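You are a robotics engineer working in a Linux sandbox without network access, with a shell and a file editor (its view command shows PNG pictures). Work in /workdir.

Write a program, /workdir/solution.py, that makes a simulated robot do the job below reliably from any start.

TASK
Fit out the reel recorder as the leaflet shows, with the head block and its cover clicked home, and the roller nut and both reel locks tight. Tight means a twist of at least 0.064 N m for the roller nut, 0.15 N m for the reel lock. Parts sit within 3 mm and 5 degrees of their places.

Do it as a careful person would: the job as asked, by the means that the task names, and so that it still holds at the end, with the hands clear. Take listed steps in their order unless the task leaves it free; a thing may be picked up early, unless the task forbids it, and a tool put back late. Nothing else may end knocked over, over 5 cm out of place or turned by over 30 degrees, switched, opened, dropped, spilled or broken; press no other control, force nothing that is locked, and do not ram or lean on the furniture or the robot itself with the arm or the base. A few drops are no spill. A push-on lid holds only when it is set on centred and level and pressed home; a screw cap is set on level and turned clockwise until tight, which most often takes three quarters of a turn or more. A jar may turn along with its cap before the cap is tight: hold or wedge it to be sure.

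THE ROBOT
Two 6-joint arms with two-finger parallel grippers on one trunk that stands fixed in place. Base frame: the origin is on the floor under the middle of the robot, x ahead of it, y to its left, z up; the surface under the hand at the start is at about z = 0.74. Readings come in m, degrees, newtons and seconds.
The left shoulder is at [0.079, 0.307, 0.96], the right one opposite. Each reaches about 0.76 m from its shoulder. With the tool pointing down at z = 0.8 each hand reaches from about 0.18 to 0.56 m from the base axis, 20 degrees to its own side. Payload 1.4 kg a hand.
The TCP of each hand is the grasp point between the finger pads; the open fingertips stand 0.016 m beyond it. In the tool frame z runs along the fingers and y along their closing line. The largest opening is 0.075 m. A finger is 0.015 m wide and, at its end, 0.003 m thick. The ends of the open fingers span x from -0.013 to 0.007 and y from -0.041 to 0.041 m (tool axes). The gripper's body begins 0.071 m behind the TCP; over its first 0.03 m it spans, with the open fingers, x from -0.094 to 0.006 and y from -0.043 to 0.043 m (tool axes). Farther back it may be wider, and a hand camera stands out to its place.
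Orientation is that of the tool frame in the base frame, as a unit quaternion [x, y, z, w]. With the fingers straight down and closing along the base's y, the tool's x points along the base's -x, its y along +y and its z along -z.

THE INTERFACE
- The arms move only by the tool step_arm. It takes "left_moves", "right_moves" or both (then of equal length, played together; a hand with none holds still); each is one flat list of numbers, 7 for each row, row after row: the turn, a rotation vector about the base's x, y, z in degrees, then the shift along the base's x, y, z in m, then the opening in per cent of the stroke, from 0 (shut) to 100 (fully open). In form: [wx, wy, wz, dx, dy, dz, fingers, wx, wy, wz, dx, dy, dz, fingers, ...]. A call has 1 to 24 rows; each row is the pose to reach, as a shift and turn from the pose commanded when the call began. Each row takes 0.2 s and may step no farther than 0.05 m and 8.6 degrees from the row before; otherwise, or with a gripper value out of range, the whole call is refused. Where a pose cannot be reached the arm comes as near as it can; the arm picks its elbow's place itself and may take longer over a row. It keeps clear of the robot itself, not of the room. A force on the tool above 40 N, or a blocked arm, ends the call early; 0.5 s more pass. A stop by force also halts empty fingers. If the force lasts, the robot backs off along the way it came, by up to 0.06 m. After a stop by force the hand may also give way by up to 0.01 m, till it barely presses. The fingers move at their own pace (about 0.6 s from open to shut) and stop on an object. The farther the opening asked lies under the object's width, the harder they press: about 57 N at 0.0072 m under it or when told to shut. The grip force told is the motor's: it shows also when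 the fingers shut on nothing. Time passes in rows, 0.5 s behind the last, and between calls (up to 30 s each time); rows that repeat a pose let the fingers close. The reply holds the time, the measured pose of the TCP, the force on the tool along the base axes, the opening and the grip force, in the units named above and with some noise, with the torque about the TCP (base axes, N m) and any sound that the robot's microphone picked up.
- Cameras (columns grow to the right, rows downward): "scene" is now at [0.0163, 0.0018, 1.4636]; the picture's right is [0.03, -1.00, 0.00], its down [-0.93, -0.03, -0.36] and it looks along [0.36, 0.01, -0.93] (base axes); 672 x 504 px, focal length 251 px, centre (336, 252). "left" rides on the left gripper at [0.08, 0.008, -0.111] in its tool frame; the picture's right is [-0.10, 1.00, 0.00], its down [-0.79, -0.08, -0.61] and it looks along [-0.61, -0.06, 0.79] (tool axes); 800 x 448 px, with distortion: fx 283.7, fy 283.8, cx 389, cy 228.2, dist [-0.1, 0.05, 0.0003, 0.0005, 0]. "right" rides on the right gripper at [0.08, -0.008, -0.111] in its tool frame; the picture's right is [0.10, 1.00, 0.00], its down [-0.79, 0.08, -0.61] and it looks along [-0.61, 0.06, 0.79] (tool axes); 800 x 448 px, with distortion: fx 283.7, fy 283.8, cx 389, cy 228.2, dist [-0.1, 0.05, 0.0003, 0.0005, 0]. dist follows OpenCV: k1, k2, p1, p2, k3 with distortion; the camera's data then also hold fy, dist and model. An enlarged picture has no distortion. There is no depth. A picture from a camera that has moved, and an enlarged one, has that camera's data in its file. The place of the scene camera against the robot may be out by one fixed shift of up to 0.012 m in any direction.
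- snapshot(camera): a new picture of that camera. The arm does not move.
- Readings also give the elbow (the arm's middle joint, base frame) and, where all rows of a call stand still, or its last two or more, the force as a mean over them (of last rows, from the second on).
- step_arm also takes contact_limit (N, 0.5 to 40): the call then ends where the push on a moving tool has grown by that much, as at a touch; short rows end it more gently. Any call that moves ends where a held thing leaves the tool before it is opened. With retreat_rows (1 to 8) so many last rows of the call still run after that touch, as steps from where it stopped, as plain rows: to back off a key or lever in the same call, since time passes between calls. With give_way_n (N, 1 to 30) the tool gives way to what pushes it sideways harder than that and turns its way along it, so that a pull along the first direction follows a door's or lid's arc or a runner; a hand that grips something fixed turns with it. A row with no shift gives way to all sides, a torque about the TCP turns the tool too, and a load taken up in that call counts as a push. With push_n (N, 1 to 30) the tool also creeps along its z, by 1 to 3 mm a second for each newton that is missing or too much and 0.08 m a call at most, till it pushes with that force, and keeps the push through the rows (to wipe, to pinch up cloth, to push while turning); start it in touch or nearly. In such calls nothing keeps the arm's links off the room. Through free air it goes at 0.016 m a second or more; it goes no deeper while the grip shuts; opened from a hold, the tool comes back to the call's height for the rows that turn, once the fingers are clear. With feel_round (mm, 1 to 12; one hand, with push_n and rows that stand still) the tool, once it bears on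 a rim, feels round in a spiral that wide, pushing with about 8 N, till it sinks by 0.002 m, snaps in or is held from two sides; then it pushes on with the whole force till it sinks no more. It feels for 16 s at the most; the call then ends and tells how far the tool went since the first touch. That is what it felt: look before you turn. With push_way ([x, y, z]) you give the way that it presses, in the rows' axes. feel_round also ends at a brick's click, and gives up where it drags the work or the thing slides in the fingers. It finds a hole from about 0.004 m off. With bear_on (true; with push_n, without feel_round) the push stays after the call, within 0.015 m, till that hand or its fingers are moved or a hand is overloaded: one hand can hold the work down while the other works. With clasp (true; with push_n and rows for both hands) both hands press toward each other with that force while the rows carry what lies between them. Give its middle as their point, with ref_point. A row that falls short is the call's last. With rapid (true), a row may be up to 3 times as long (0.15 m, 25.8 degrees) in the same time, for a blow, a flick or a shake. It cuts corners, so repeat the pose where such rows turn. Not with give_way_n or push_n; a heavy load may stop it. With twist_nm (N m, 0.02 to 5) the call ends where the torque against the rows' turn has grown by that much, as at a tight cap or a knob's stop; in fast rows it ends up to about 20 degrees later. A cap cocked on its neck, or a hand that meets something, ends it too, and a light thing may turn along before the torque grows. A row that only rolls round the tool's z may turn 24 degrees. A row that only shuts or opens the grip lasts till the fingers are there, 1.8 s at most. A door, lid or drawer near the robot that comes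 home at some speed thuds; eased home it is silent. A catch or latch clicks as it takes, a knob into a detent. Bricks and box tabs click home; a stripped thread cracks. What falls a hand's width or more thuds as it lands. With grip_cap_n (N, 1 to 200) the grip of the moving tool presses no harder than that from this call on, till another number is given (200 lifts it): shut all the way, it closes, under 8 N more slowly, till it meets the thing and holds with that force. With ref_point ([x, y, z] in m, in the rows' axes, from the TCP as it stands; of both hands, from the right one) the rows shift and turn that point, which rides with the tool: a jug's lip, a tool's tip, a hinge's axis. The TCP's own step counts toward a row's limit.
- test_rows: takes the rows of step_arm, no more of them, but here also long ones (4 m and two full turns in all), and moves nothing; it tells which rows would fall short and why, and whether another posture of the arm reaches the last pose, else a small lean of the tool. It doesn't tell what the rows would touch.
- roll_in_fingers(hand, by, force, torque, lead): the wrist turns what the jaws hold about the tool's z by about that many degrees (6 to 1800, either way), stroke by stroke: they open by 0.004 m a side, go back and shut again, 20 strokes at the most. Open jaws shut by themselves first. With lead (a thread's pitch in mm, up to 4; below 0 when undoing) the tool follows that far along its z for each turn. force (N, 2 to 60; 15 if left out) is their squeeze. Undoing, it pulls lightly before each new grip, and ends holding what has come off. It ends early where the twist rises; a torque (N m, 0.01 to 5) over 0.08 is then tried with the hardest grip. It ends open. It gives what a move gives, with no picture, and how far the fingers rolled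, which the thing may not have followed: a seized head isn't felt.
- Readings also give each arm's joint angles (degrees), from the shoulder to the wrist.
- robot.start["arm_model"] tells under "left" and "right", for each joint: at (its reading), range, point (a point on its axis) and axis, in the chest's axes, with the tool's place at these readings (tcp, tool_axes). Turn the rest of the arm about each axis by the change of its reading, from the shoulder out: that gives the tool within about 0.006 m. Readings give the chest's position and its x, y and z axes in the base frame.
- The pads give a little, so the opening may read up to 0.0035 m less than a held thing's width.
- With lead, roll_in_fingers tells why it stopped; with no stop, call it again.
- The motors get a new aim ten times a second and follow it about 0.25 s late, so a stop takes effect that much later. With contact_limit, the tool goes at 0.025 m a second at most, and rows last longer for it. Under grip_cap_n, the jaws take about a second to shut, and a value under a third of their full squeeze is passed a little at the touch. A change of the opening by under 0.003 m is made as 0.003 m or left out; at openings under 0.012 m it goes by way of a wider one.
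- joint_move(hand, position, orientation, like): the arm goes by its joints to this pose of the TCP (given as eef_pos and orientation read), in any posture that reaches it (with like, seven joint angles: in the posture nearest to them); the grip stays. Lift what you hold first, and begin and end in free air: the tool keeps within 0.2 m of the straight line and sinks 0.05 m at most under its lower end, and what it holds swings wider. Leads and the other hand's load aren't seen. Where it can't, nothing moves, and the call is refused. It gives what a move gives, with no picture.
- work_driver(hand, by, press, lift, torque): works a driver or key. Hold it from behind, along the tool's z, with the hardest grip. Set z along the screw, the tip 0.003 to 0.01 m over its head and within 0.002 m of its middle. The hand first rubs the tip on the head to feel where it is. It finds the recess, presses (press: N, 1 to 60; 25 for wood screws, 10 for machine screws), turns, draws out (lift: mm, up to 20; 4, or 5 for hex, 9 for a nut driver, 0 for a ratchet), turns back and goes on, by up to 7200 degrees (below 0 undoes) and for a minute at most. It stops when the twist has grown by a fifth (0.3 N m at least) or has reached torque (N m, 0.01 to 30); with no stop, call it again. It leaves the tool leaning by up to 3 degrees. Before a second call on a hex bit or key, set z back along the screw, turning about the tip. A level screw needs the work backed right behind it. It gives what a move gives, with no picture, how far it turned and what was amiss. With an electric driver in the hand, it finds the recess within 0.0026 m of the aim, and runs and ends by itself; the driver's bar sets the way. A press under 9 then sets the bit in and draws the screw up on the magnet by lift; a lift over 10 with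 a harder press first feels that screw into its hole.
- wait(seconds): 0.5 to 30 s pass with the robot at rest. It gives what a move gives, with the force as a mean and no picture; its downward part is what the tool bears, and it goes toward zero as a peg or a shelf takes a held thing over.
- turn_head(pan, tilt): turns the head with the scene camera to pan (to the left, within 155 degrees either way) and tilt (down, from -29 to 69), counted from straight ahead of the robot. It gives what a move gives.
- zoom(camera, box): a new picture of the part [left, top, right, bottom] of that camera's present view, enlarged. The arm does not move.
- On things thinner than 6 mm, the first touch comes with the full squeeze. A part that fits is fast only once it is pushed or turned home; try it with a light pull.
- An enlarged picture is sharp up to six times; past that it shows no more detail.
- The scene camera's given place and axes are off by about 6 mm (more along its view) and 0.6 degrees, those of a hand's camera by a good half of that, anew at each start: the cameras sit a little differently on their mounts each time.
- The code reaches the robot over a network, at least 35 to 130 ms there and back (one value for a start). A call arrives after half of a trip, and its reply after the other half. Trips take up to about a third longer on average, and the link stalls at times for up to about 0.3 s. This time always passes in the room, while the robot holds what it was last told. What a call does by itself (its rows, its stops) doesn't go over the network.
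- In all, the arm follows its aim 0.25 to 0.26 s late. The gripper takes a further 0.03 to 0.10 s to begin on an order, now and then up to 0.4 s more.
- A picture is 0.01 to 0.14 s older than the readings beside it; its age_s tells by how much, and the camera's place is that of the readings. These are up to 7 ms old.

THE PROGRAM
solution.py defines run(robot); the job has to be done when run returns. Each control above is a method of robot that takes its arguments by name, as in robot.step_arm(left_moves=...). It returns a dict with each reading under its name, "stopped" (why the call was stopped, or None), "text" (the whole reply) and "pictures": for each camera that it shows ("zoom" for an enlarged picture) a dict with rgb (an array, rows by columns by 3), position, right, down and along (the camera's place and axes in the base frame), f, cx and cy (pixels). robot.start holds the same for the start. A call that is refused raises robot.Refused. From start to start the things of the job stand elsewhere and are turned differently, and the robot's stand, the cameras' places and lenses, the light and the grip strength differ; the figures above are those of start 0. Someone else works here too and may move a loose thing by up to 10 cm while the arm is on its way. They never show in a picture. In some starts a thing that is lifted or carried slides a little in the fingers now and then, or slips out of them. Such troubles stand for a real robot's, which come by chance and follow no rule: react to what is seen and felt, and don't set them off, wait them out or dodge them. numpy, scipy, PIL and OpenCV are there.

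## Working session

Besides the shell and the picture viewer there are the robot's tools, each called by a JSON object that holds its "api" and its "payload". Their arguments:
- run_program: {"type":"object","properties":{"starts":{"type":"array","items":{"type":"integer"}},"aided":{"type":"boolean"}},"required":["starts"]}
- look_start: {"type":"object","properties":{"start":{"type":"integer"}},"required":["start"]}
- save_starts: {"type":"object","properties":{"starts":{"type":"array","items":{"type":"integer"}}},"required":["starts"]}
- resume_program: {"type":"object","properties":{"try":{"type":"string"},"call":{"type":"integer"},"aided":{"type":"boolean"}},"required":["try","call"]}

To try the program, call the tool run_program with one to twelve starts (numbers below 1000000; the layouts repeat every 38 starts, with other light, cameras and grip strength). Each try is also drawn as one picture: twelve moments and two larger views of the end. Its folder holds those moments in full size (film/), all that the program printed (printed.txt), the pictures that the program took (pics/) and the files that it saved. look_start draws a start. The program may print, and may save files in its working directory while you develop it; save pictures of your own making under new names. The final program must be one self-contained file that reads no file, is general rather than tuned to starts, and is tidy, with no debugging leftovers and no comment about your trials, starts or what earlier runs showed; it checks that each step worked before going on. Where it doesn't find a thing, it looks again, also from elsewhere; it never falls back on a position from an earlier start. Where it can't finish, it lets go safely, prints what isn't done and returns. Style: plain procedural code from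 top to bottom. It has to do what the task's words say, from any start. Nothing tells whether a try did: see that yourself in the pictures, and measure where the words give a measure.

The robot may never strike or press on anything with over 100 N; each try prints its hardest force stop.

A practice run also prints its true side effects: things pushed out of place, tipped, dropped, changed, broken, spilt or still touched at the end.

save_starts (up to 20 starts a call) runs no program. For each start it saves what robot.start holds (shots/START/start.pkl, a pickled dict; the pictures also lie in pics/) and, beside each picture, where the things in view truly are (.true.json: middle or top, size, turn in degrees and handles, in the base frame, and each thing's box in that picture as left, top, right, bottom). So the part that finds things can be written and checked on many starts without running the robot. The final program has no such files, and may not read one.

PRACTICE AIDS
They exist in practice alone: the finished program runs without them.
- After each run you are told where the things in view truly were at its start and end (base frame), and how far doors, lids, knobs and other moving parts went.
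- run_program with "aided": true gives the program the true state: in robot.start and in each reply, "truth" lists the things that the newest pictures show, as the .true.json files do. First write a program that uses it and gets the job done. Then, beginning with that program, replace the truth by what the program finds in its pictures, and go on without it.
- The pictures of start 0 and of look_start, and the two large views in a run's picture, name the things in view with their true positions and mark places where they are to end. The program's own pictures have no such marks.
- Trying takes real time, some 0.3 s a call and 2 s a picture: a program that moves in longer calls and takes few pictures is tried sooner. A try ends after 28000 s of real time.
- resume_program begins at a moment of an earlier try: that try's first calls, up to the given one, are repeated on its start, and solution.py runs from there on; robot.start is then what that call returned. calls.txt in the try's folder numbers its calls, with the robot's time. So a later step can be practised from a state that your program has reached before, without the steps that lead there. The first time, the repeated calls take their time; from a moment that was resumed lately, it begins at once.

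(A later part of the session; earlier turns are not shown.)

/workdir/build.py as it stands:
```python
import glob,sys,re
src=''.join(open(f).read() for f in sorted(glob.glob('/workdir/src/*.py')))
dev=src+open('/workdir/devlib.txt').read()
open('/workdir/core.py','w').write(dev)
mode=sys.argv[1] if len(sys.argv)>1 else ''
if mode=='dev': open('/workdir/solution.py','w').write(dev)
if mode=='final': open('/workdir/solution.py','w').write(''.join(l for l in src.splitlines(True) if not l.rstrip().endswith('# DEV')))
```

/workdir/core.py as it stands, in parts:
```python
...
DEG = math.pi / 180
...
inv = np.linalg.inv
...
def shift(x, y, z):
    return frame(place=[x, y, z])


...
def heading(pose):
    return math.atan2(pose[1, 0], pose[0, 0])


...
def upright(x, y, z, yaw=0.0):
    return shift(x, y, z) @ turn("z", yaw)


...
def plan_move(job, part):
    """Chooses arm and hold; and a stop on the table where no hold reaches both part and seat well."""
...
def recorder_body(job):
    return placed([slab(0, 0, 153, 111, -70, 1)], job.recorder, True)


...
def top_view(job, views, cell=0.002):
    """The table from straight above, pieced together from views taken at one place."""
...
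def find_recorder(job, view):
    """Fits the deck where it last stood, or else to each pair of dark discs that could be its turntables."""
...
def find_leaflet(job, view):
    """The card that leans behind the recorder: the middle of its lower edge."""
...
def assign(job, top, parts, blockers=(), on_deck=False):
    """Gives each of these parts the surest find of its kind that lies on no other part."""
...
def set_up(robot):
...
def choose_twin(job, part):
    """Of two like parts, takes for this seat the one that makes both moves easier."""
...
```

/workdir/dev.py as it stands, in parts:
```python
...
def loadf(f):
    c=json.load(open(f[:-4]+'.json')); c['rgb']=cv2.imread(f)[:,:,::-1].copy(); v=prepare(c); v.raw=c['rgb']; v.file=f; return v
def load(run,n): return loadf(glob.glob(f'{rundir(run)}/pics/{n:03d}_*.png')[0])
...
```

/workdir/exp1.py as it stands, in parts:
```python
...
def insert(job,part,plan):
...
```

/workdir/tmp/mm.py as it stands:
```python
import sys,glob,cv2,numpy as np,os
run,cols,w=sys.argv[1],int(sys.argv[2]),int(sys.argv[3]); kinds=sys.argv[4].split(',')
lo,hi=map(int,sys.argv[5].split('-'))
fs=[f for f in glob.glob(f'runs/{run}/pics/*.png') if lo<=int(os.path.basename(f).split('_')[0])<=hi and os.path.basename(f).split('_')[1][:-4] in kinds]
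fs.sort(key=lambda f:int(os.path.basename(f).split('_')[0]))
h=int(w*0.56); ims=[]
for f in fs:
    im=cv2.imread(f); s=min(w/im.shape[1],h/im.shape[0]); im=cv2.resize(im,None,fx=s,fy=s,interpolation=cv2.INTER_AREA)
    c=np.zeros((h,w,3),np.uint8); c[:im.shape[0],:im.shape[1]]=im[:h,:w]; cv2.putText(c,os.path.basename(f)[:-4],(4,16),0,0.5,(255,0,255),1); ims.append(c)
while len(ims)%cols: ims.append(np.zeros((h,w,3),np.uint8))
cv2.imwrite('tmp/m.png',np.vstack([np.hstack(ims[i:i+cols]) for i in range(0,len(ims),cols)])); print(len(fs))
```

```bash
cd /workdir; grep -n "PLAN guide\|lying guide\|found guide\|gripped\|  held" runs/032_start75/log.txt | head -70 | cut -c1-175; echo; grep -n "PLAN guide\|lying guide\|found guide\|gripped" runs/032_start37/log.txt | head -30 | cut -c1-175
```

```text
67:found guide roller 0.9 [ 417.11 -537.39  740.     -0.  ]
69:PLAN guide roller right 18 3.3 False call 44
74:  lying guide roller [np.float64(0.85)] 231 match 0.93 [ 6.53  8.86  2.38 -0.49  0.26 -0.  ] z 0.7424
79:  lying guide roller [np.float64(0.89)] 502 match 0.84 [-0.3   0.37 -0.48 -0.79  0.66 -0.  ] z 0.7419
83:[54 t93 r gripped0] p [ 407.65 -525.89  762.47] lag [ 0.01  0.01 -0.05  0.11  0.09 -0.06] F [2.8, -0.3, 0.0] op 22.1  
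87:  held 0.93 421 [-0.17 -0.56  0.21 -1.31  0.63 -0.  ]
93:  held 0.96 411 [ 0.05  0.09 -0.07  0.18 -0.16  0.  ]
118:  held 0.96 411 [-0.05 -0.01  0.03 -0.08  0.11 -0.  ]
152:  held 0.96 422 [-0.24  2.72  2.44 -0.01  0.15 -0.  ]
194:found guide roller 0.67 [557.76 126.7  740.     0.  ]
195:PLAN guide roller left 12 12.7 False call 118
200:  lying guide roller [np.float64(0.42)] 64 match 0.0 [-1.49  2.32 -0.38 -0.01 -0.07 -0.  ] z 0.7396
228:found guide roller 0.55 [557.1  127.25 740.     0.  ]
229:PLAN guide roller left 12 16.6 False call 140
234:  lying guide roller [0.0] 0 match 0.0 [ 0.  0.  0. -0.  0.  0.] z 0.74
313:found guide roller 0.72 [557.29 127.23 740.     0.  ]
314:PLAN guide roller left 12 21.3 False call 203
319:  lying guide roller [np.float64(0.36)] 87 match 0.0 [ 0.46 -5.75 -0.27 -0.03 -0.02  0.  ] z 0.7397
347:found guide roller 0.57 [557.46 127.61 740.     0.  ]
348:PLAN guide roller left 0 23.3 True call 225
353:  lying guide roller [np.float64(0.88)] 16 match 0.0 [17.72 -4.25  0.01  0.01  0.   -0.  ] z 0.74
358:  lying guide roller [np.float64(0.41)] 81 match 0.0 [ 5.19  1.07 -0.29  0.02  0.01 -0.  ] z 0.7397
388:found guide roller 0.56 [565.7  124.85 740.    -0.  ]
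389:PLAN guide roller left 24 11.2 False call 253
394:  lying guide roller [np.float64(0.83)] 223 match 0.9 [ 1.23  1.23  1.78 -0.63  0.07  0.  ] z 0.7418
415:  lying guide roller [np.float64(0.93)] 498 match 0.72 [-0.59 -0.93 -0.3  -0.63 -0.18  0.  ] z 0.7415
449:found guide roller 0.56 [565.65 125.65 740.     0.  ]
450:PLAN guide roller left 24 15.0 False call 294
455:  lying guide roller [np.float64(0.84)] 221 match 0.9 [ 1.74  0.41  1.59 -0.58  0.05  0.  ] z 0.7416
476:  lying guide roller [np.float64(0.93)] 498 match 0.63 [-0.33 -1.02 -0.16 -0.65 -0.2   0.  ] z 0.7414
504:found guide roller 0.57 [571.18 120.15 740.    -0.  ]
505:PLAN guide roller left 24 19.4 False call 329
511:  lying guide roller [np.float64(0.84)] 225 match 0.96 [ 0.62  3.91  2.15 -0.82  0.06  0.  ] z 0.7421
526:  lying guide roller [np.float64(0.93)] 521 match 0.73 [-0.61  0.42 -0.68 -0.61 -0.43  0.  ] z 0.7415
554:found guide roller 0.59 [571.34 120.23 740.    -0.  ]
555:PLAN guide roller left -18 20.2 True call 362
561:  lying guide roller [np.float64(0.88)] 243 match 0.63 [ 0.99 -1.95  3.36 -0.84  0.1  -0.  ] z 0.7434
568:  lying guide roller [np.float64(0.94)] 502 match 0.43 [-0.64 -1.47  0.03 -0.59  0.44  0.  ] z 0.7434
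572:[374 t592 l gripped0] p [571.   123.88 765.72] lag [-0.03  0.03  0.03  0.   -0.08 -0.  ] F [3.4, 1.0, 0.4] op 21.9  
576:  held 0.92 418 [-0.13 -0.07 -1.01 -1.06  0.25  0.  ]
582:  held 0.91 424 [ 0.03  0.03  0.01  0.06 -0.13  0.  ]
587:PLAN guide roller left 18 3.4 False call 388
592:  lying guide roller [np.float64(0.87)] 222 match 0.89 [ 0.35 -0.18 -0.22 -0.25 -0.44 -0.  ] z 0.7398
599:  lying guide roller [np.float64(0.88)] 500 match 0.88 [-0.71 -0.67 -0.51 -0.34 -0.82 -0.  ] z 0.7393
605:[400 t628 l gripped0] p [365.37 344.73 758.39] lag [-0.01 -0.02  0.01 -0.06 -0.1   0.  ] F [0.8, 0.4, 0.0] op 21.9  
609:  held 0.95 410 [ 0.14 -0.44 -0.39 -0.45 -0.52  0.  ]
614:  held 0.96 392 [-0.13 -0.85 -0.24 -0.34  0.3  -0.  ]
660:  held 0.95 394 [-0.03 -0.09 -0.08  0.04  0.02 -0.  ]
685:  held 0.95 399 [ 0.05  1.74  1.59 -0.17  0.    0.  ]
719:  held 0.94 399 [ 0.02  1.79  1.64 -0.18  0.09  0.  ]
754:[478 t729 l gripped0] p [280.95 338.85 759.37] lag [-0.06 -0.01 -0.   -0.02  0.07  0.01] F [-0.6, 0.6, 0.1] op 59.7  
758:  held 0.93 409 [ 0.23  1.3  -1.26 -1.9  -0.97 -0.18]
763:  held 0.96 415 [-0.14 -0.41  0.66  1.3   0.88  0.82]
794:  held 0.97 409 [-0.05  0.14 -0.09  0.16  0.12  0.03]
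839:  held 0.94 414 [-0.14 -0.8   1.24 -0.03  0.36  0.27]
875:[544 t818 r gripped0] p [ 587.95 -348.96  769.04] lag [ 0.04  0.01 -0.02 -0.02  0.01  0.01] F [0.5, 0.5, 1.1] op 40.5  
879:  held 0.92 440 [ 0.72 -0.05  1.1  -0.44 -0.48 -0.04]
885:  held 0.94 442 [-0.01 -0.03  0.01 -0.08  0.05 -0.03]
906:  held 0.93 442 [-0.15  0.04  0.04  0.11  0.23  0.04]
938:  held 0.93 436 [ 1.01 -0.07 -0.44 -0.18 -0.81 -0.02]
975:[602 t892 l gripped0] p [327.59 470.41 758.39] lag [ 0.08 -0.02  0.03 -0.05  0.    0.03] F [0.6, -0.4, -1.2] op 27.3  
979:  held 0.92 258 [ 0.15 -0.99 -0.28 -0.2  -0.83  0.  ]
985:  held 0.92 259 [-0.11  0.13 -0.78 -2.13  0.6   0.  ]
1020:  held 0.9 258 [-0.03  0.02  0.06 -0.01  0.08 -0.  ]
1052:  held 0.92 259 [ 0.01  0.76  1.08 -0.01  0.2  -0.  ]
1115:[685 t992 r gripped0] p [ 294.58 -505.91  762.07] lag [-0.02  0.06 -0.13  0.09 -0.   -0.07] F [0.1, 2.0, 0.7] op 20.0  
1119:  held 0.99 265 [-0.17 -0.18  0.05 -0.04  1.19 -0.  ]
1124:  held 0.97 269 [ 0.08  0.2   0.36 -0.1  -0.42  0.  ]
1145:  held 0.99 267 [ 0.02 -0.12 -0.1  -0.19 -0.07 -0.  ]
1175:  held 0.98 266 [ 0.01  1.12  2.17 -1.78 -1.11 -0.  ]

66:found guide roller 0.96 [ 414.02 -529.58  740.     -0.  ]
69:PLAN guide roller right 18 3.3 False call 44
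74:  lying guide roller [np.float64(0.82)] 228 match 0.92 [ 3.34  0.54  1.82 -0.38  0.19 -0.  ] z 0.7418
79:  lying guide roller [np.float64(0.87)] 507 match 0.9 [ 0.29  0.16 -0.34 -0.61  0.05  0.  ] z 0.7415
83:[54 t90 r gripped0] p [ 410.76 -524.13  762.48] lag [-0.01  0.05  0.02 -0.01 -0.11 -0.06] F [1.6, -1.0, 1.2] op 21.9  
182:found guide roller 0.67 [558.55 128.94 740.     0.  ]
183:PLAN guide roller left 12 12.7 False call 112
188:  lying guide roller [np.float64(0.63)] 84 match 0.0 [-2.65 -8.16  2.17  0.03 -0.01 -0.  ] z 0.7422
216:found guide roller 0.55 [558.38 129.52 740.    -0.  ]
217:PLAN guide roller left 12 16.8 False call 134
222:  lying guide roller [0.0] 0 match 0.0 [ 0.  0.  0. -0.  0. -0.] z 0.74
301:found guide roller 0.65 [558.83 129.13 740.     0.  ]
302:PLAN guide roller left None 20.6 True call 197
308:  lying guide roller [np.float64(0.9)] 71 match 0.9 [ 6.13 -4.86  3.46  0.09 -0.05  0.  ] z 0.7435
312:  lying guide roller [np.float64(1.0)] 81 match 0.7 [-1.02  1.81  0.96 -0.07 -0.03 -0.  ] z 0.7444
320:  lying guide roller [np.float64(0.68)] 173 match 0.43 [-12.82  -5.93   0.33   0.27  -0.16  -0.  ] z 0.7403
321:PLAN guide roller left 18 3.9 False call 213
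326:  lying guide roller [np.float64(0.86)] 222 match 0.97 [ 0.46  1.15  0.92 -0.36 -0.25  0.  ] z 0.7413
333:  lying guide roller [np.float64(0.89)] 500 match 0.88 [ 0.94 -0.37 -0.07 -0.66 -0.37  0.  ] z 0.7412
337:[224 t335 l gripped0] p [519.03 186.82 762.33] lag [ 0.05  0.03 -0.07  0.1   0.12  0.  ] F [0.4, 0.4, -0.4] op 21.3  
438:[281 t405 l gripped0] p [281.34 338.31 759.42] lag [ 0.02  0.   -0.   -0.   -0.01  0.01] F [0.4, 1.5, 0.7] op 59.4  
547:[342 t482 r gripped0] p [ 590.61 -347.17  770.57] lag [ 0.05  0.01  0.09 -0.01  0.   -0.08] F [0.3, -0.2, 0.4] op 40.5  
647:[400 t552 l gripped0] p [326.69 471.48 758.65] lag [ 0.07  0.04 -0.   -0.08 -0.05  0.08] F [0.3, 0.2, 0.5] op 27.0  
730:[450 t614 r gripped0] p [ 275.02 -409.77  760.62] lag [ 0.17  0.04 -0.    0.01  0.17  0.  ] F [-1.0, -0.4, 0.6] op 20.0  
821:[500 t678 r gripped0] p [333.56 -68.68 854.41] lag [ 0.08  0.03  0.   -0.12 -0.01 -0.13] F [0.3, 0.8, -1.2] op 20.0  
831:[507 t702 r gripped0] p [332.97 -67.96 853.42] lag [ 0.08 -0.06  0.04 -0.1   0.03 -0.01] F [0.4, -0.9, -0.2] op 19.4  
841:[514 t726 r gripped0] p [333.07 -67.77 852.62] lag [ 0.03 -0.12  0.02 -0.29 -0.02 -0.04] F [0.7, -1.2, 0.8] op 20.0  
851:[521 t749 r gripped0] p [333.08 -67.97 852.62] lag [ 0.03 -0.07  0.03 -0.21  0.03 -0.09] F [-0.1, -0.1, 0.3] op 19.4  
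863:[529 t775 r gripped0] p [332.27 -67.5  850.55] lag [ 0.01 -0.02  0.01  0.02  0.05 -0.06] F [-0.1, -1.8, -0.2] op 20.0  
873:[536 t797 r gripped0] p [333.16 -68.17 850.92] lag [ 0.14 -0.02  0.02  0.22  0.1  -0.05] F [1.2, 1.7, 0.5] op 19.7  
```

```bash
cd /workdir; python3 tmp/mm.py 032_start75 6 320 left 100-470
```

```text
37
```

View /workdir/tmp/m.png

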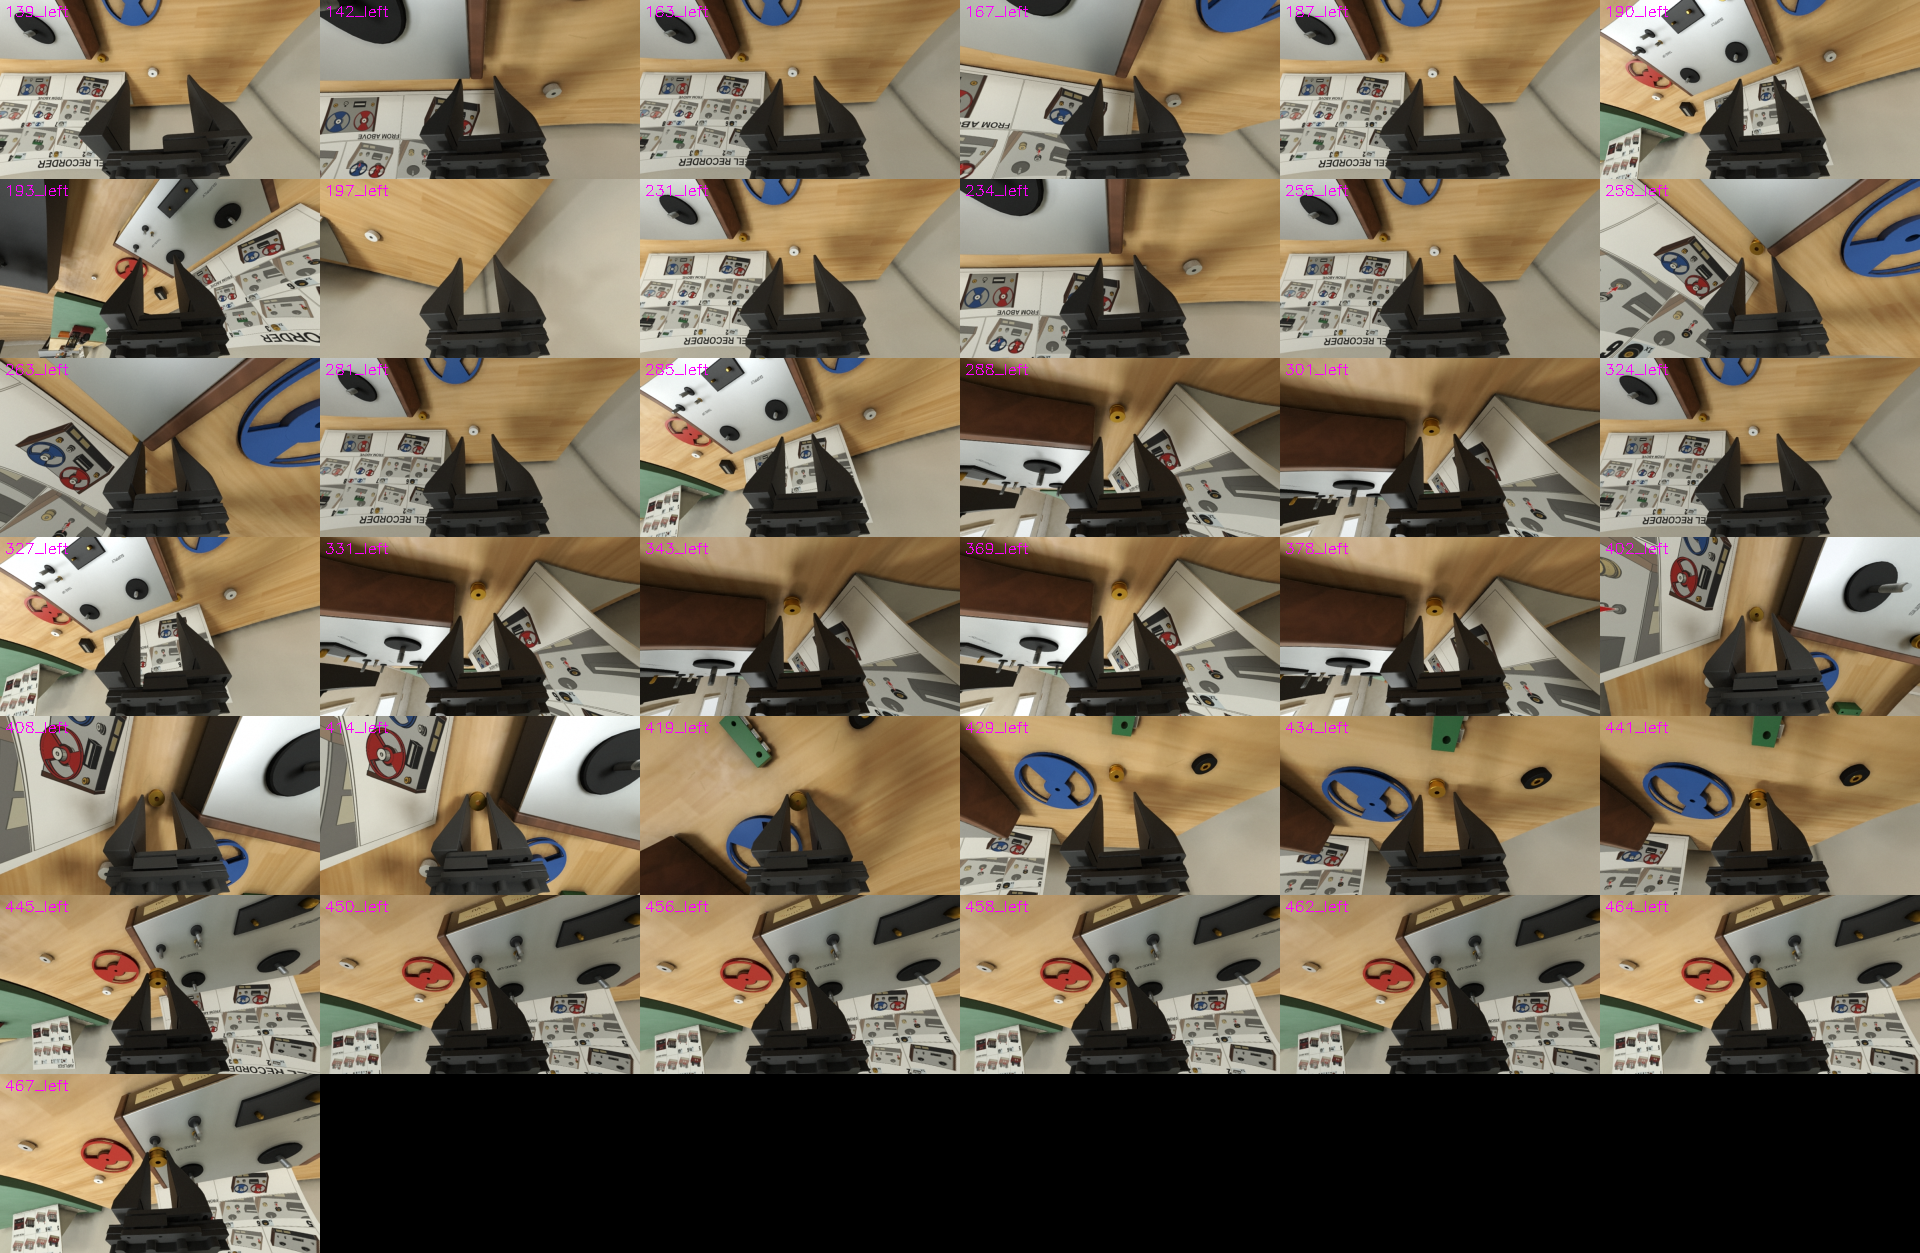

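```bash
cd /workdir; sed -n 389,424p runs/032_start75/log.txt | cut -c1-200; sed -n 505,536p runs/032_start75/log.txt | cut -c1-200;  sed -n 555,575p runs/032_start75/log.txt | cut -c1-200; grep -n "^leaflet\|CALIB" runs/032_start75/log.txt | cut -c1-220
```

```text
PLAN guide roller left 24 11.2 False call 253
travel left 0.17 0 0.01 [-15.69  61.65  36.76  71.24  21.01  58.29]
[254 t405 l send16] p [563.27 131.05 809.25] lag [ 0.27  1.89 -0.47 -0.06  0.85  0.5 ] F [1.3, -1.3, 1.9] op 40.0  
  pic 146 (call 256) snapshot {'camera': 'left'}
  pic 147 (call 257) zoom {'camera': 'left', 'box': [210, 29, 568, 229]}
  lying guide roller [np.float64(0.83)] 223 match 0.9 [ 1.23  1.23  1.78 -0.63  0.07  0.  ] z 0.7418
[258 t408 l send5] p [571.12 133.15 784.6 ] lag [0.03 1.79 0.75 0.03 0.86 0.28] F [0.5, -0.5, 3.2] op 40.0  
  settle 0 [-6.31 -1.92 -4.8   0.05  1.33 -0.09]
[259 t410 l send5] p [571.41 132.16 784.41] lag [0.   1.76 0.03 1.39 1.41 0.34] F [-9.4, 1.1, 2.1] op 40.0  
  settle 1 [-6.58 -0.82 -4.64  0.31  1.46  0.65]
[260 t412 l send5] p [571.21 131.96 784.43] lag [ 0.02  1.91 -0.28  1.65  1.28  0.01] F [-3.7, -0.7, 2.3] op 40.0  
  settle 2 [-6.38 -0.62 -4.66  0.32  1.47  0.66]
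[261 t413 l send5] p [571.11 131.77 784.29] lag [-0.01  1.8  -0.09  1.49  1.26 -0.03] F [-4.3, 1.0, 2.8] op 40.0  
  settle 3 [-6.26 -0.39 -4.53  0.41  1.42  0.7 ]
[262 t415 l send5] p [571.02 132.18 784.2 ] lag [-0.04  2.09 -0.38  1.85  1.13 -0.01] F [2.6, -0.6, 4.2] op 40.0  
  settle 4 [-6.18 -0.8  -4.44  0.43  1.45  0.67]
[263 t416 l send5] p [571.11 131.66 784.2 ] lag [0.02 1.73 0.04 1.41 1.28 0.01] F [-2.8, 1.0, 2.4] op 40.0  
  settle 5 [-6.26 -0.25 -4.45  0.52  1.41  0.7 ]
[264 t418 l send5] p [571.32 131.78 784.09] lag [-0.02  1.74 -0.02  1.5   1.07 -0.01] F [-8.5, 2.1, 2.9] op 40.0  
  settle 6 [-6.46 -0.36 -4.33  0.53  1.39  0.69]
[265 t420 l send5] p [571.31 131.79 783.98] lag [-0.02  1.78 -0.14  1.61  1.23  0.05] F [-9.0, 1.2, 1.8] op 40.0  
  settle 7 [-6.44 -0.36 -4.23  0.58  1.36  0.64]
[266 t421 l send5] p [571.7  131.69 783.81] lag [-0.04  1.89 -0.1   1.78  1.26  0.2 ] F [-8.4, 1.6, 2.2] op 40.0  
  settle 8 [-6.84 -0.21 -4.08  0.68  1.53  1.22]
  pic 148 (call 268) snapshot {'camera': 'left'}
  pic 149 (call 269) zoom {'camera': 'left', 'box': [281, 115, 469, 220]}
  lying guide roller [np.float64(0.93)] 498 match 0.72 [-0.59 -0.93 -0.3  -0.63 -0.18  0.  ] z 0.7415
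[270 t425 l send6] p [573.31 131.02 774.44] lag [-0.57  2.97  0.95 -0.32 -0.45 -0.97] F [1.4, 2.2, 7.8] op 40.0  
[271 t426 l send3] p [579.1  132.61 775.82] lag [-0.24 -0.09  0.35  0.85  0.29  0.1 ] F [-5.8, 1.9, -0.8] op 47.8  
[272 t428 l send6] p [579.44 133.67 809.04] lag [-0.12 -1.4  -1.87  1.56 -0.01  0.03] F [-1.2, -0.2, -3.0] op 47.8  
travel left 0 0 0.0 [75.37 -1.4  90.29 93.71  0.63  1.69]
[274 t433 l send14] p [390.53 506.35 938.78] lag [ 0.28 -1.32  1.29  0.78 -0.75 -1.23] F [6.3, 4.9, 1.9] op 47.8  
[275 t436 l send13] p [117.9  512.92 992.05] lag [ 0.5  -0.82  0.94  0.48 -0.5  -0.33] F [2.3, 4.7, 3.0] op 47.8  
  pic 150 (call 276) snapshot {'camera': 'scene'}
  pic 151 (call 277) zoom {'camera': 'scene', 'box': [460, 297, 672, 456]}
  pic 152 (call 278) zoom {'camera': 'scene', 'box': [307, 290, 495, 431]}
PLAN guide roller left 24 19.4 False call 329
travel left 0 0 0.0 [-16.02  64.07  32.08  73.38  20.93  57.95]
[330 t524 l send14] p [465.37 437.89 910.14] lag [-0.48  0.92 -1.08 -0.81  0.94  1.04] F [-7.9, -3.9, -1.9] op 39.7  
[331 t527 l send13] p [565.86 124.2  808.54] lag [-0.08  2.06 -2.4  -0.16  0.67  0.71] F [-12.5, 2.8, 0.8] op 39.7  
  pic 182 (call 333) snapshot {'camera': 'left'}
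  pic 183 (call 334) zoom {'camera': 'left', 'box': [217, 26, 578, 228]}
  lying guide roller [np.float64(0.84)] 225 match 0.96 [ 0.62  3.91  2.15 -0.82  0.06  0.  ] z 0.7421
[335 t530 l send5] p [572.86 130.08 783.02] lag [ 0.13  1.43  1.1  -0.56  0.76  0.52] F [1.0, -0.9, 3.7] op 39.7  
  settle 0 [-3.63 -1.13 -2.83  0.01  0.61 -0.17]
[336 t532 l send5] p [572.95 129.79 782.73] lag [-0.02 -0.01  0.85  0.31  1.14  0.35] F [8.1, -1.2, 1.5] op 39.7  
  settle 1 [-3.75 -0.78 -2.55  0.18  0.82  0.3 ]
[337 t534 l send5] p [572.64 129.3  782.24] lag [ 0.05  1.55 -0.06  1.06  1.04  0.01] F [5.2, -0.6, 2.0] op 39.7  
  settle 2 [-3.41 -0.28 -2.06  0.18  0.74  0.35]
[338 t535 l send5] p [573.03 129.3  782.61] lag [-0.03 -0.19  0.01  1.25  0.98 -0.01] F [-0.2, 0.2, -1.5] op 39.7  
  settle 3 [-3.81 -0.26 -2.45  0.25  0.77  0.34]
[339 t537 l send5] p [572.74 129.51 782.62] lag [ 0.   -0.07 -0.29  1.4   0.91  0.3 ] F [2.7, -1.9, 0.0] op 39.7  
  settle 4 [-3.5  -0.48 -2.45  0.19  0.85  0.77]
[340 t539 l send6] p [571.86 129.37 781.78] lag [ 0.02  1.53 -0.04  0.11  0.22 -0.79] F [-2.4, 1.7, 1.7] op 39.7  
  settle 5 [-2.56 -0.37 -1.59  0.23  0.15 -1.16]
  pic 184 (call 342) snapshot {'camera': 'left'}
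  pic 185 (call 343) zoom {'camera': 'left', 'box': [295, 121, 477, 223]}
  lying guide roller [np.float64(0.93)] 521 match 0.73 [-0.61  0.42 -0.68 -0.61 -0.43  0.  ] z 0.7415
[344 t542 l send6] p [575.03 128.34 772.78] lag [-0.38  2.32  1.3  -0.73  0.67  0.71] F [6.3, 0.1, 6.6] op 39.7  
[345 t544 l send3] p [580.64 130.07 773.45] lag [-0.24 -0.16  0.33  0.82  0.26 -0.23] F [-2.5, 1.1, -1.1] op 47.5  
[346 t546 l send6] p [580.2  131.5  805.95] lag [-0.12 -1.41 -1.97  1.45  0.02 -0.04] F [-1.4, 0.5, -4.5] op 47.5  
travel left 0 0 0.0 [75.37 -1.4  90.29 93.71  0.63  1.69]
[348 t550 l send14] p [393.04 506.72 936.24] lag [ 0.15 -1.34  0.68  1.35 -0.8  -1.32] F [5.9, 5.3, 2.3] op 47.5  
[349 t554 l send13] p [116.64 511.64 990.04] lag [ 0.24 -0.53  0.2   0.87 -0.62 -0.61] F [2.2, 4.3, 2.5] op 47.5  
  pic 186 (call 350) snapshot {'camera': 'scene'}
  pic 187 (call 351) zoom {'camera': 'scene', 'box': [460, 297, 672, 456]}
  pic 188 (call 352) zoom {'camera': 'scene', 'box': [307, 290, 495, 431]}
  pic 189 (call 353) zoom {'camera': 'scene', 'box': [148, 274, 338, 417]}
PLAN guide roller left -18 20.2 True call 362
travel left 0 0 0.0 [  -9.21   63.73   38.02   77.63   19.02 -114.2 ]
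[363 t578 l send13] p [479.51 396.58 908.16] lag [-0.36  1.54 -1.72 -0.59  0.87 -2.12] F [-7.9, -3.8, -1.5] op 34.6  
[364 t581 l send12] p [572.04 123.26 809.72] lag [-0.43  0.77  0.19 -1.52  0.76 -0.82] F [-12.1, 1.3, 1.1] op 34.6  
  pic 199 (call 366) snapshot {'camera': 'left'}
  pic 200 (call 367) zoom {'camera': 'left', 'box': [246, 119, 525, 275]}
  lying guide roller [np.float64(0.88)] 243 match 0.63 [ 0.99 -1.95  3.36 -0.84  0.1  -0.  ] z 0.7434
[368 t584 l send5] p [570.4  125.6  781.74] lag [ 0.1   1.12  1.05 -1.13  0.74 -0.59] F [0.8, -0.1, 2.5] op 34.6  
  settle 0 [ 0.   -2.31  0.72 -0.2  -0.3  -0.17]
[369 t586 l send5] p [570.54 124.   783.03] lag [ 0.03 -0.11 -0.13  0.08  0.91 -0.06] F [2.3, -0.6, 0.1] op 34.6  
  settle 1 [-0.17 -0.52 -0.58  0.31 -0.22 -0.06]
  pic 201 (call 371) snapshot {'camera': 'left'}
  pic 202 (call 372) zoom {'camera': 'left', 'box': [312, 159, 472, 249]}
  lying guide roller [np.float64(0.94)] 502 match 0.43 [-0.64 -1.47  0.03 -0.59  0.44  0.  ] z 0.7434
[373 t590 l send6] p [570.71 123.86 765.23] lag [ 0.07  1.51  0.59 -0.54 -0.75  0.45] F [1.7, -0.3, 3.3] op 34.6  
  settle 0 [-0.23  1.15 -1.25  0.17  0.17  0.17]
[374 t592 l send6] p [571.   123.88 765.72] lag [-0.03  0.03  0.03  0.   -0.08 -0.  ] F [3.4, 1.0, 0.4] op 21.9 {'grip_cap_n': 30} 
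[374 t592 l gripped0] p [571.   123.88 765.72] lag [-0.03  0.03  0.03  0.   -0.08 -0.  ] F [3.4, 1.0, 0.4] op 21.9  
[375 t593 l send5] p [569.95 124.49 788.26] lag [-0.05 -1.83 -1.14  0.73 -0.01 -0.01] F [-1.1, -0.3, -4.4] op 21.9  
  pic 203 (call 377) snapshot {'camera': 'left'}
  pic 204 (call 378) zoom {'camera': 'left', 'box': [308, 168, 480, 264]}
7:leaflet [np.float64(0.92), np.float64(0.92), np.float64(0.92), np.float64(0.92), np.float64(0.92), np.float64(0.56)]
25:CALIB left [-1.03 -0.32  0.33 -2.62 -0.62 -1.72] [-0.12 -0.04  1.85] 0.94 [407.66 -16.33 810.    -0.    -0.   -96.13]
44:CALIB right [-1.48 -0.59  0.71 -1.01 -0.4   2.32] [0.   0.18 1.31] 0.89 [410.66 -13.62 810.    -0.    -0.   -95.24]
```

```bash
cd /workdir; cat src/e_motion.py; sed -n 14,40p src/a_geometry.py
```

```text
# ---------------------------------------------------------------- moving
# Each joint trails its aim by its friction, so every aim is set that much ahead.

def lead_for(angles, sense):
    friction = np.array([0.3, 0.85 + 0.75 * abs(math.sin(angles[1])), 0.75, 0.6, 0.6, 0.55])
    return (sense * friction - [0, 0.15, 0.15, 0, 0, 0]) * DEG


def listen(job, reply):
    """Keeps track of the catch last heard: it snaps as it takes, and pops if it is pulled out."""
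    sounds = re.findall("snap|click|pop", " ".join(re.findall("heard:.*", reply["text"])))
    if sounds:
        job.clicked = sounds[-1] != "pop"
    return reply


def take_readings(job, reply):
    job.reply = listen(job, reply)
    for arm in job.arms:
        angles = arm.zero + arm.scale * np.delete(reply[f"{arm.hand}_joint angles"], 2)
        update_angles(arm, angles, read_pose(reply, arm.hand), 0.06 * DEG)
        arm.opening = reply[f"{arm.hand}_opening"]
    return reply


def rest(job, seconds=0.5):
    return take_readings(job, job.robot.wait(seconds=seconds))


def row_lengths(arm, path, stride, sweep):
    poses = forward(arm, path)
    steps = np.array([gap(before, after) for before, after in zip(poses, poses[1:])])
    return np.maximum(norm(steps[:, :3], axis=1) / stride, norm(steps[:, 3:], axis=1) / sweep)


def send(job, arm, aims, **options):
    """Plays joint aims as rows, and tells whether they ran to their end."""
    aims = np.vstack([arm.aim, np.clip(aims, arm.limits[0] + 0.5 * DEG, arm.limits[1] - 0.5 * DEG)])
    while (lengths := row_lengths(arm, aims, 0.047, 8.2 * DEG)).max() > 1:
        long = np.flatnonzero(lengths > 1)
        aims = np.insert(aims, long + 1, (aims[long] + aims[long + 1]) / 2, 0)
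    for batch in np.array_split(aims[1:], math.ceil((len(aims) - 1) / 24)):
        origin = forward(arm, arm.aim)
        steps = [gap(origin, pose) for pose in forward(arm, batch)]
        rows = [float(value) for step in steps for value in (*step[3:] / DEG, *step[:3], arm.fingers)]
        reply = take_readings(job, job.robot.step_arm(**{f"{arm.hand}_moves": rows}, **options))
        arm.aim = batch[-1]
        trace(job, arm, "send", len(batch), options)  # DEV
        if reply["stopped"] or "out of reach" in reply["text"]:
            for each in job.arms:
                each.aim, each.adrift = each.angles.copy(), True
            return False
    return True


def take_bearings(job, arm):
    """After a call has ended early the commanded pose is unknown: sets it anew, in free air."""
    if not arm.adrift:
        return
    pose = forward(arm, arm.angles)
    try:
        reply = job.robot.joint_move(hand=arm.hand, position=pose[:3, 3].tolist(), like=list(job.reply[f"{arm.hand}_joint angles"]),
                                     orientation=Rotation.from_matrix(pose[:3, :3]).as_quat().tolist())
    except job.robot.Refused:
        return
    arm.aim, arm.adrift = arm.angles.copy(), False
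    take_readings(job, reply)
    trace(job, arm, "bearings")  # DEV


def bearing(arm, angles, force):
    """How far the joints' springs must be wound for the finger tips to exert a force."""
    return jacobian(arm, angles, apply(tool_pose(arm, angles), [0, 0, 0.012]))[:3].T @ force / JOINT_STIFFNESS


def follow(job, arm, path, stride=0.035, hold=1, down=0.0, **options):
    """Leads the arm through a list of joint angles and eases it in at the end, bearing down so hard."""
    path = np.vstack([arm.angles, path])
    path = np.vstack([path[:1]] + [np.linspace(before, after, 5)[1:] for before, after in zip(path, path[1:])])
    marks = np.r_[0, np.cumsum(row_lengths(arm, path, stride, min(7 * DEG, stride * 4)) + 1e-9)]
    count = math.ceil(marks[-1])
    stops = marks[-1] / count * np.r_[0.4, np.arange(1, count), count - 0.3, count]
    goals = np.array([np.interp(stops, marks, column) for column in path.T]).T
    anchor, sense, aims = path[0], np.zeros(6), []
    for goal in goals:
        moving = np.abs(goal - anchor) > 0.02 * DEG
        sense, anchor = np.where(moving, np.sign(goal - anchor), sense), np.where(moving, goal, anchor)
        aims.append(goal + lead_for(goal, sense) + arm.stuck * (arm.stuck * sense > 0) + bearing(arm, goal, [0, 0, -down]))
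    done = send(job, arm, aims + aims[-1:] * hold, **options)
    stayed = np.abs(arm.angles - path[0]) < 0.06 * DEG
    arm.stuck = stayed * sense * np.minimum(np.maximum(arm.stuck * sense, 0) + 0.15 * DEG, 0.6 * DEG)
    return done


def straight(job, arm, goal, stride=0.02, **options):
    """Moves the tool along a straight line."""
    here = tool_pose(arm)
    step = gap(here, goal)
    count = math.ceil(norm(step[:3]) / 0.01 + norm(step[3:]) / 0.1) + 1
    poses = np.array([moved(here, step * part) for part in np.linspace(0, 1, count + 1)[1:]])
    return follow(job, arm, within_reach(arm, poses, LEAST_BEND / 2), stride, **options)


def nudge(job, arm, miss, weights, point):
    """Takes out a miss (shift of a point, turn) with the joints that can do it most exactly."""
    slopes, miss = weights @ jacobian(arm, arm.angles, point), weights @ miss
    best = None
    for joints in itertools.product((False, True), repeat=6):
        used = slopes * joints
        change = np.linalg.solve(used.T @ used + np.eye(6) / (8 * DEG) ** 2, used.T @ miss)
        cost = ((used @ change - miss) ** 2).sum() + ((used * JOINT_SCATTER) ** 2).sum()
        if any(joints) and (best is None or cost < best[0]):
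            best = cost, change
    follow(job, arm, [arm.angles + best[1]], 0.01, hold=2)


def settle(job, arm, goal, riding, allowed, slant=(0, 0), tries=8):
    """Brings a frame that rides with the tool to a goal.

    Allowed are the misses across, in height, in tilt and in heading; with a slant, a miss
    across counts from the line that rises at that slant from the goal.
    """
    weights = np.diag(1 / np.array(allowed)[[0, 0, 1, 2, 2, 3]])
    weights[:2, 2] = -np.array(slant) / allowed[0]
    for attempt in range(tries + 1):
        here = tool_pose(arm) @ riding
        miss = gap(here, goal)
        sizes = weights @ miss
        note("  settle", attempt, sizes * np.array(allowed)[[0, 0, 1, 2, 2, 3]] * [1e3, 1e3, 1e3, 57, 57, 57])  # DEV
        if max(norm(sizes[:2]), abs(sizes[2]), norm(sizes[3:5]), abs(sizes[5])) < 1 + attempt / 16:
            return attempt
        if attempt < tries:
            nudge(job, arm, miss, weights, here[:3, 3])
    return tries + 1


def press(job, arm, angles, force):
    """Bears down with about this force where the arm has these angles; the joints' springs give the force."""
    wound = bearing(arm, angles, [0, 0, -force])
    aim = angles + wound + lead_for(angles, np.clip(wound * JOINT_STIFFNESS / 0.3, -1, 1)) * (force > 0)
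    return send(job, arm, list(np.linspace(arm.aim, aim, 4)[1:]) + [aim] * 2)


def grip(job, arm, opening, **options):
    """Sets the fingers and waits for them, while the arm pushes no way."""
    arm.fingers = float(np.clip(100 * opening / STROKE, 0, 100))
    send(job, arm, [arm.angles] * (3 if opening else 6), **options)
HANDS = ("left", "right")
JOINT_AXES = (2, 1, 1, 1, 0, 2)
JOINT_SCATTER = np.array([0.13, 0.2, 0.25, 0.17, 0.13, 0.13]) * DEG
JOINT_STIFFNESS = np.array([80, 80, 80, 20, 10, 10])
STROKE = 0.075
LEAST_BEND = 10 * DEG
RELAY_COST = 7.0
DRAG_COST = 8.0
HOVER = 0.004
GIVE = 0.00015
BLOCKED = 0.007
TABLE_HEIGHT = 0.74
HEAD_POSES = ((7, 58), (-8, 62), (22, 55), (7, 48), (7, 68))
inv = np.linalg.inv
norm = np.linalg.norm


# ---------------------------------------------------------------- poses (4 x 4)

def frame(rotation=None, place=None):
    pose = np.eye(4)
    if rotation is not None:
        pose[:3, :3] = rotation
    if place is not None:
        pose[:3, 3] = place
    return pose
```

```bash
cd /workdir; cat > tmp/mkjobs.py <<'E'
import sys,os,re; sys.path.insert(0,'/workdir')
from dev import *
import core
core.note=lambda *a: None
dirs={}
for d in sorted(glob.glob('runs/0[23]*_start*')):
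    r,s=map(int,re.findall(r'\d+',os.path.basename(d)))
    if r>=24 and r not in (27,28) and os.path.isdir(d+'/pics'): dirs[s%38]=d
st=pickle.load(open('shots/0/start.pkl','rb'))
out={}
for L in sorted(dirs)[int(sys.argv[1])::2]:
    d=dirs[L]; fs=sorted(glob.glob(d+'/pics/*.png'),key=lambda f:int(os.path.basename(f).split('_')[0]))
    sc=[i for i,f in enumerate(fs) if 'scene' in f and '/000_' not in f]
    i=next(i for i in sc if all('zoom' in f for f in fs[i+1:i+13]))
    job=set_up(SimpleNamespace(start=st)); job.robot=None
    v=loadf(fs[i]); seen=find_recorder(job,v)
    job.recorder=upright(*seen[:2,3],0.81,heading(seen)); v.pose=shift(0,0,0.81-seen[2,3])@v.pose
    job.leaflet=find_leaflet(job,v); tiles=[loadf(f) for f in fs[i+1:i+13]]
    for t in tiles: t.pose=v.pose
    assign(job,top_view(job,[v]+tiles),job.parts)
    miss=[p.name for p in job.parts if p.pose is None]
    if L==37: next(p for p in job.parts if p.pose is None).pose=job.recorder@inv(upright(0.401,-0.008,0.81,-94*DEG))@upright(0.556,0.129,0.74)
    out[L]=(job.recorder,job.leaflet,[p.pose for p in job.parts]); print(L,d,miss,flush=True)
pickle.dump(out,open(f'tmp/jobs{sys.argv[1]}.pkl','wb'))
E
cat > tmp/plans.py <<'E'
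import sys; sys.path.insert(0,'/workdir')
import importlib,pickle,numpy as np
M=importlib.import_module(sys.argv[1]); M.note=lambda *a: None
from types import SimpleNamespace
J={**pickle.load(open('tmp/jobs0.pkl','rb')),**pickle.load(open('tmp/jobs1.pkl','rb'))}
st=pickle.load(open('shots/0/start.pkl','rb'))
def make(L):
    job=M.set_up(SimpleNamespace(start=st)); job.recorder,job.leaflet,P=J[L]
    for p,q in zip(job.parts,P): p.pose=q
    job.ground=M.ConvexHull(np.vstack([q[:2,3] for q in P if q is not None]+[M.recorder_body(job)[0].points[:,:2]])).equations
    return job
if __name__=='__main__':
  for L in (eval(sys.argv[2]) if len(sys.argv)>2 else sorted(J)):
    job=make(L); row=[]
    for p in job.parts:
        if p.pose is None: row.append('?'); continue
        M.choose_twin(job,p); s=p.name[:1]+':'
        for k in range(4):
            pl=M.plan_move(job,p)
            s+='%s%s%s/%.0f '%(pl.arm.hand[0],'D' if pl.hold is None else '%d'%round(pl.hold.pitch/M.DEG),'R' if pl.hold and pl.stop is not None else '',pl.cost)
            if pl.stop is None: break
            p.pose=pl.stop
        p.seated=True; row.append(s)
    print(L,'|'.join(row),flush=True)
E
export OMP_NUM_THREADS=1 OPENBLAS_NUM_THREADS=1; python3 build.py; cp core.py core_old.py; (python3 tmp/mkjobs.py 0 > tmp/o0.txt 2>&1 &  python3 tmp/mkjobs.py 1 > tmp/o1.txt 2>&1; wait); sort -n tmp/o0.txt tmp/o1.txt | awk '{printf "%s %s%s; ",$1,$3,$4}'
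```

```text
0 []; 1 []; 2 []; 3 []; 4 []; 5 []; 6 []; 7 []; 8 []; 9 []; 10 []; 11 []; 14 []; 15 []; 18 []; 19 []; 20 []; 21 []; 22 []; 23 []; 24 []; 25 []; 26 []; 27 []; 28 []; 29 []; 30 []; 31 []; 32 []; 33 []; 34 []; 35 []; 36 []; 37 ['guideroller']; 
```

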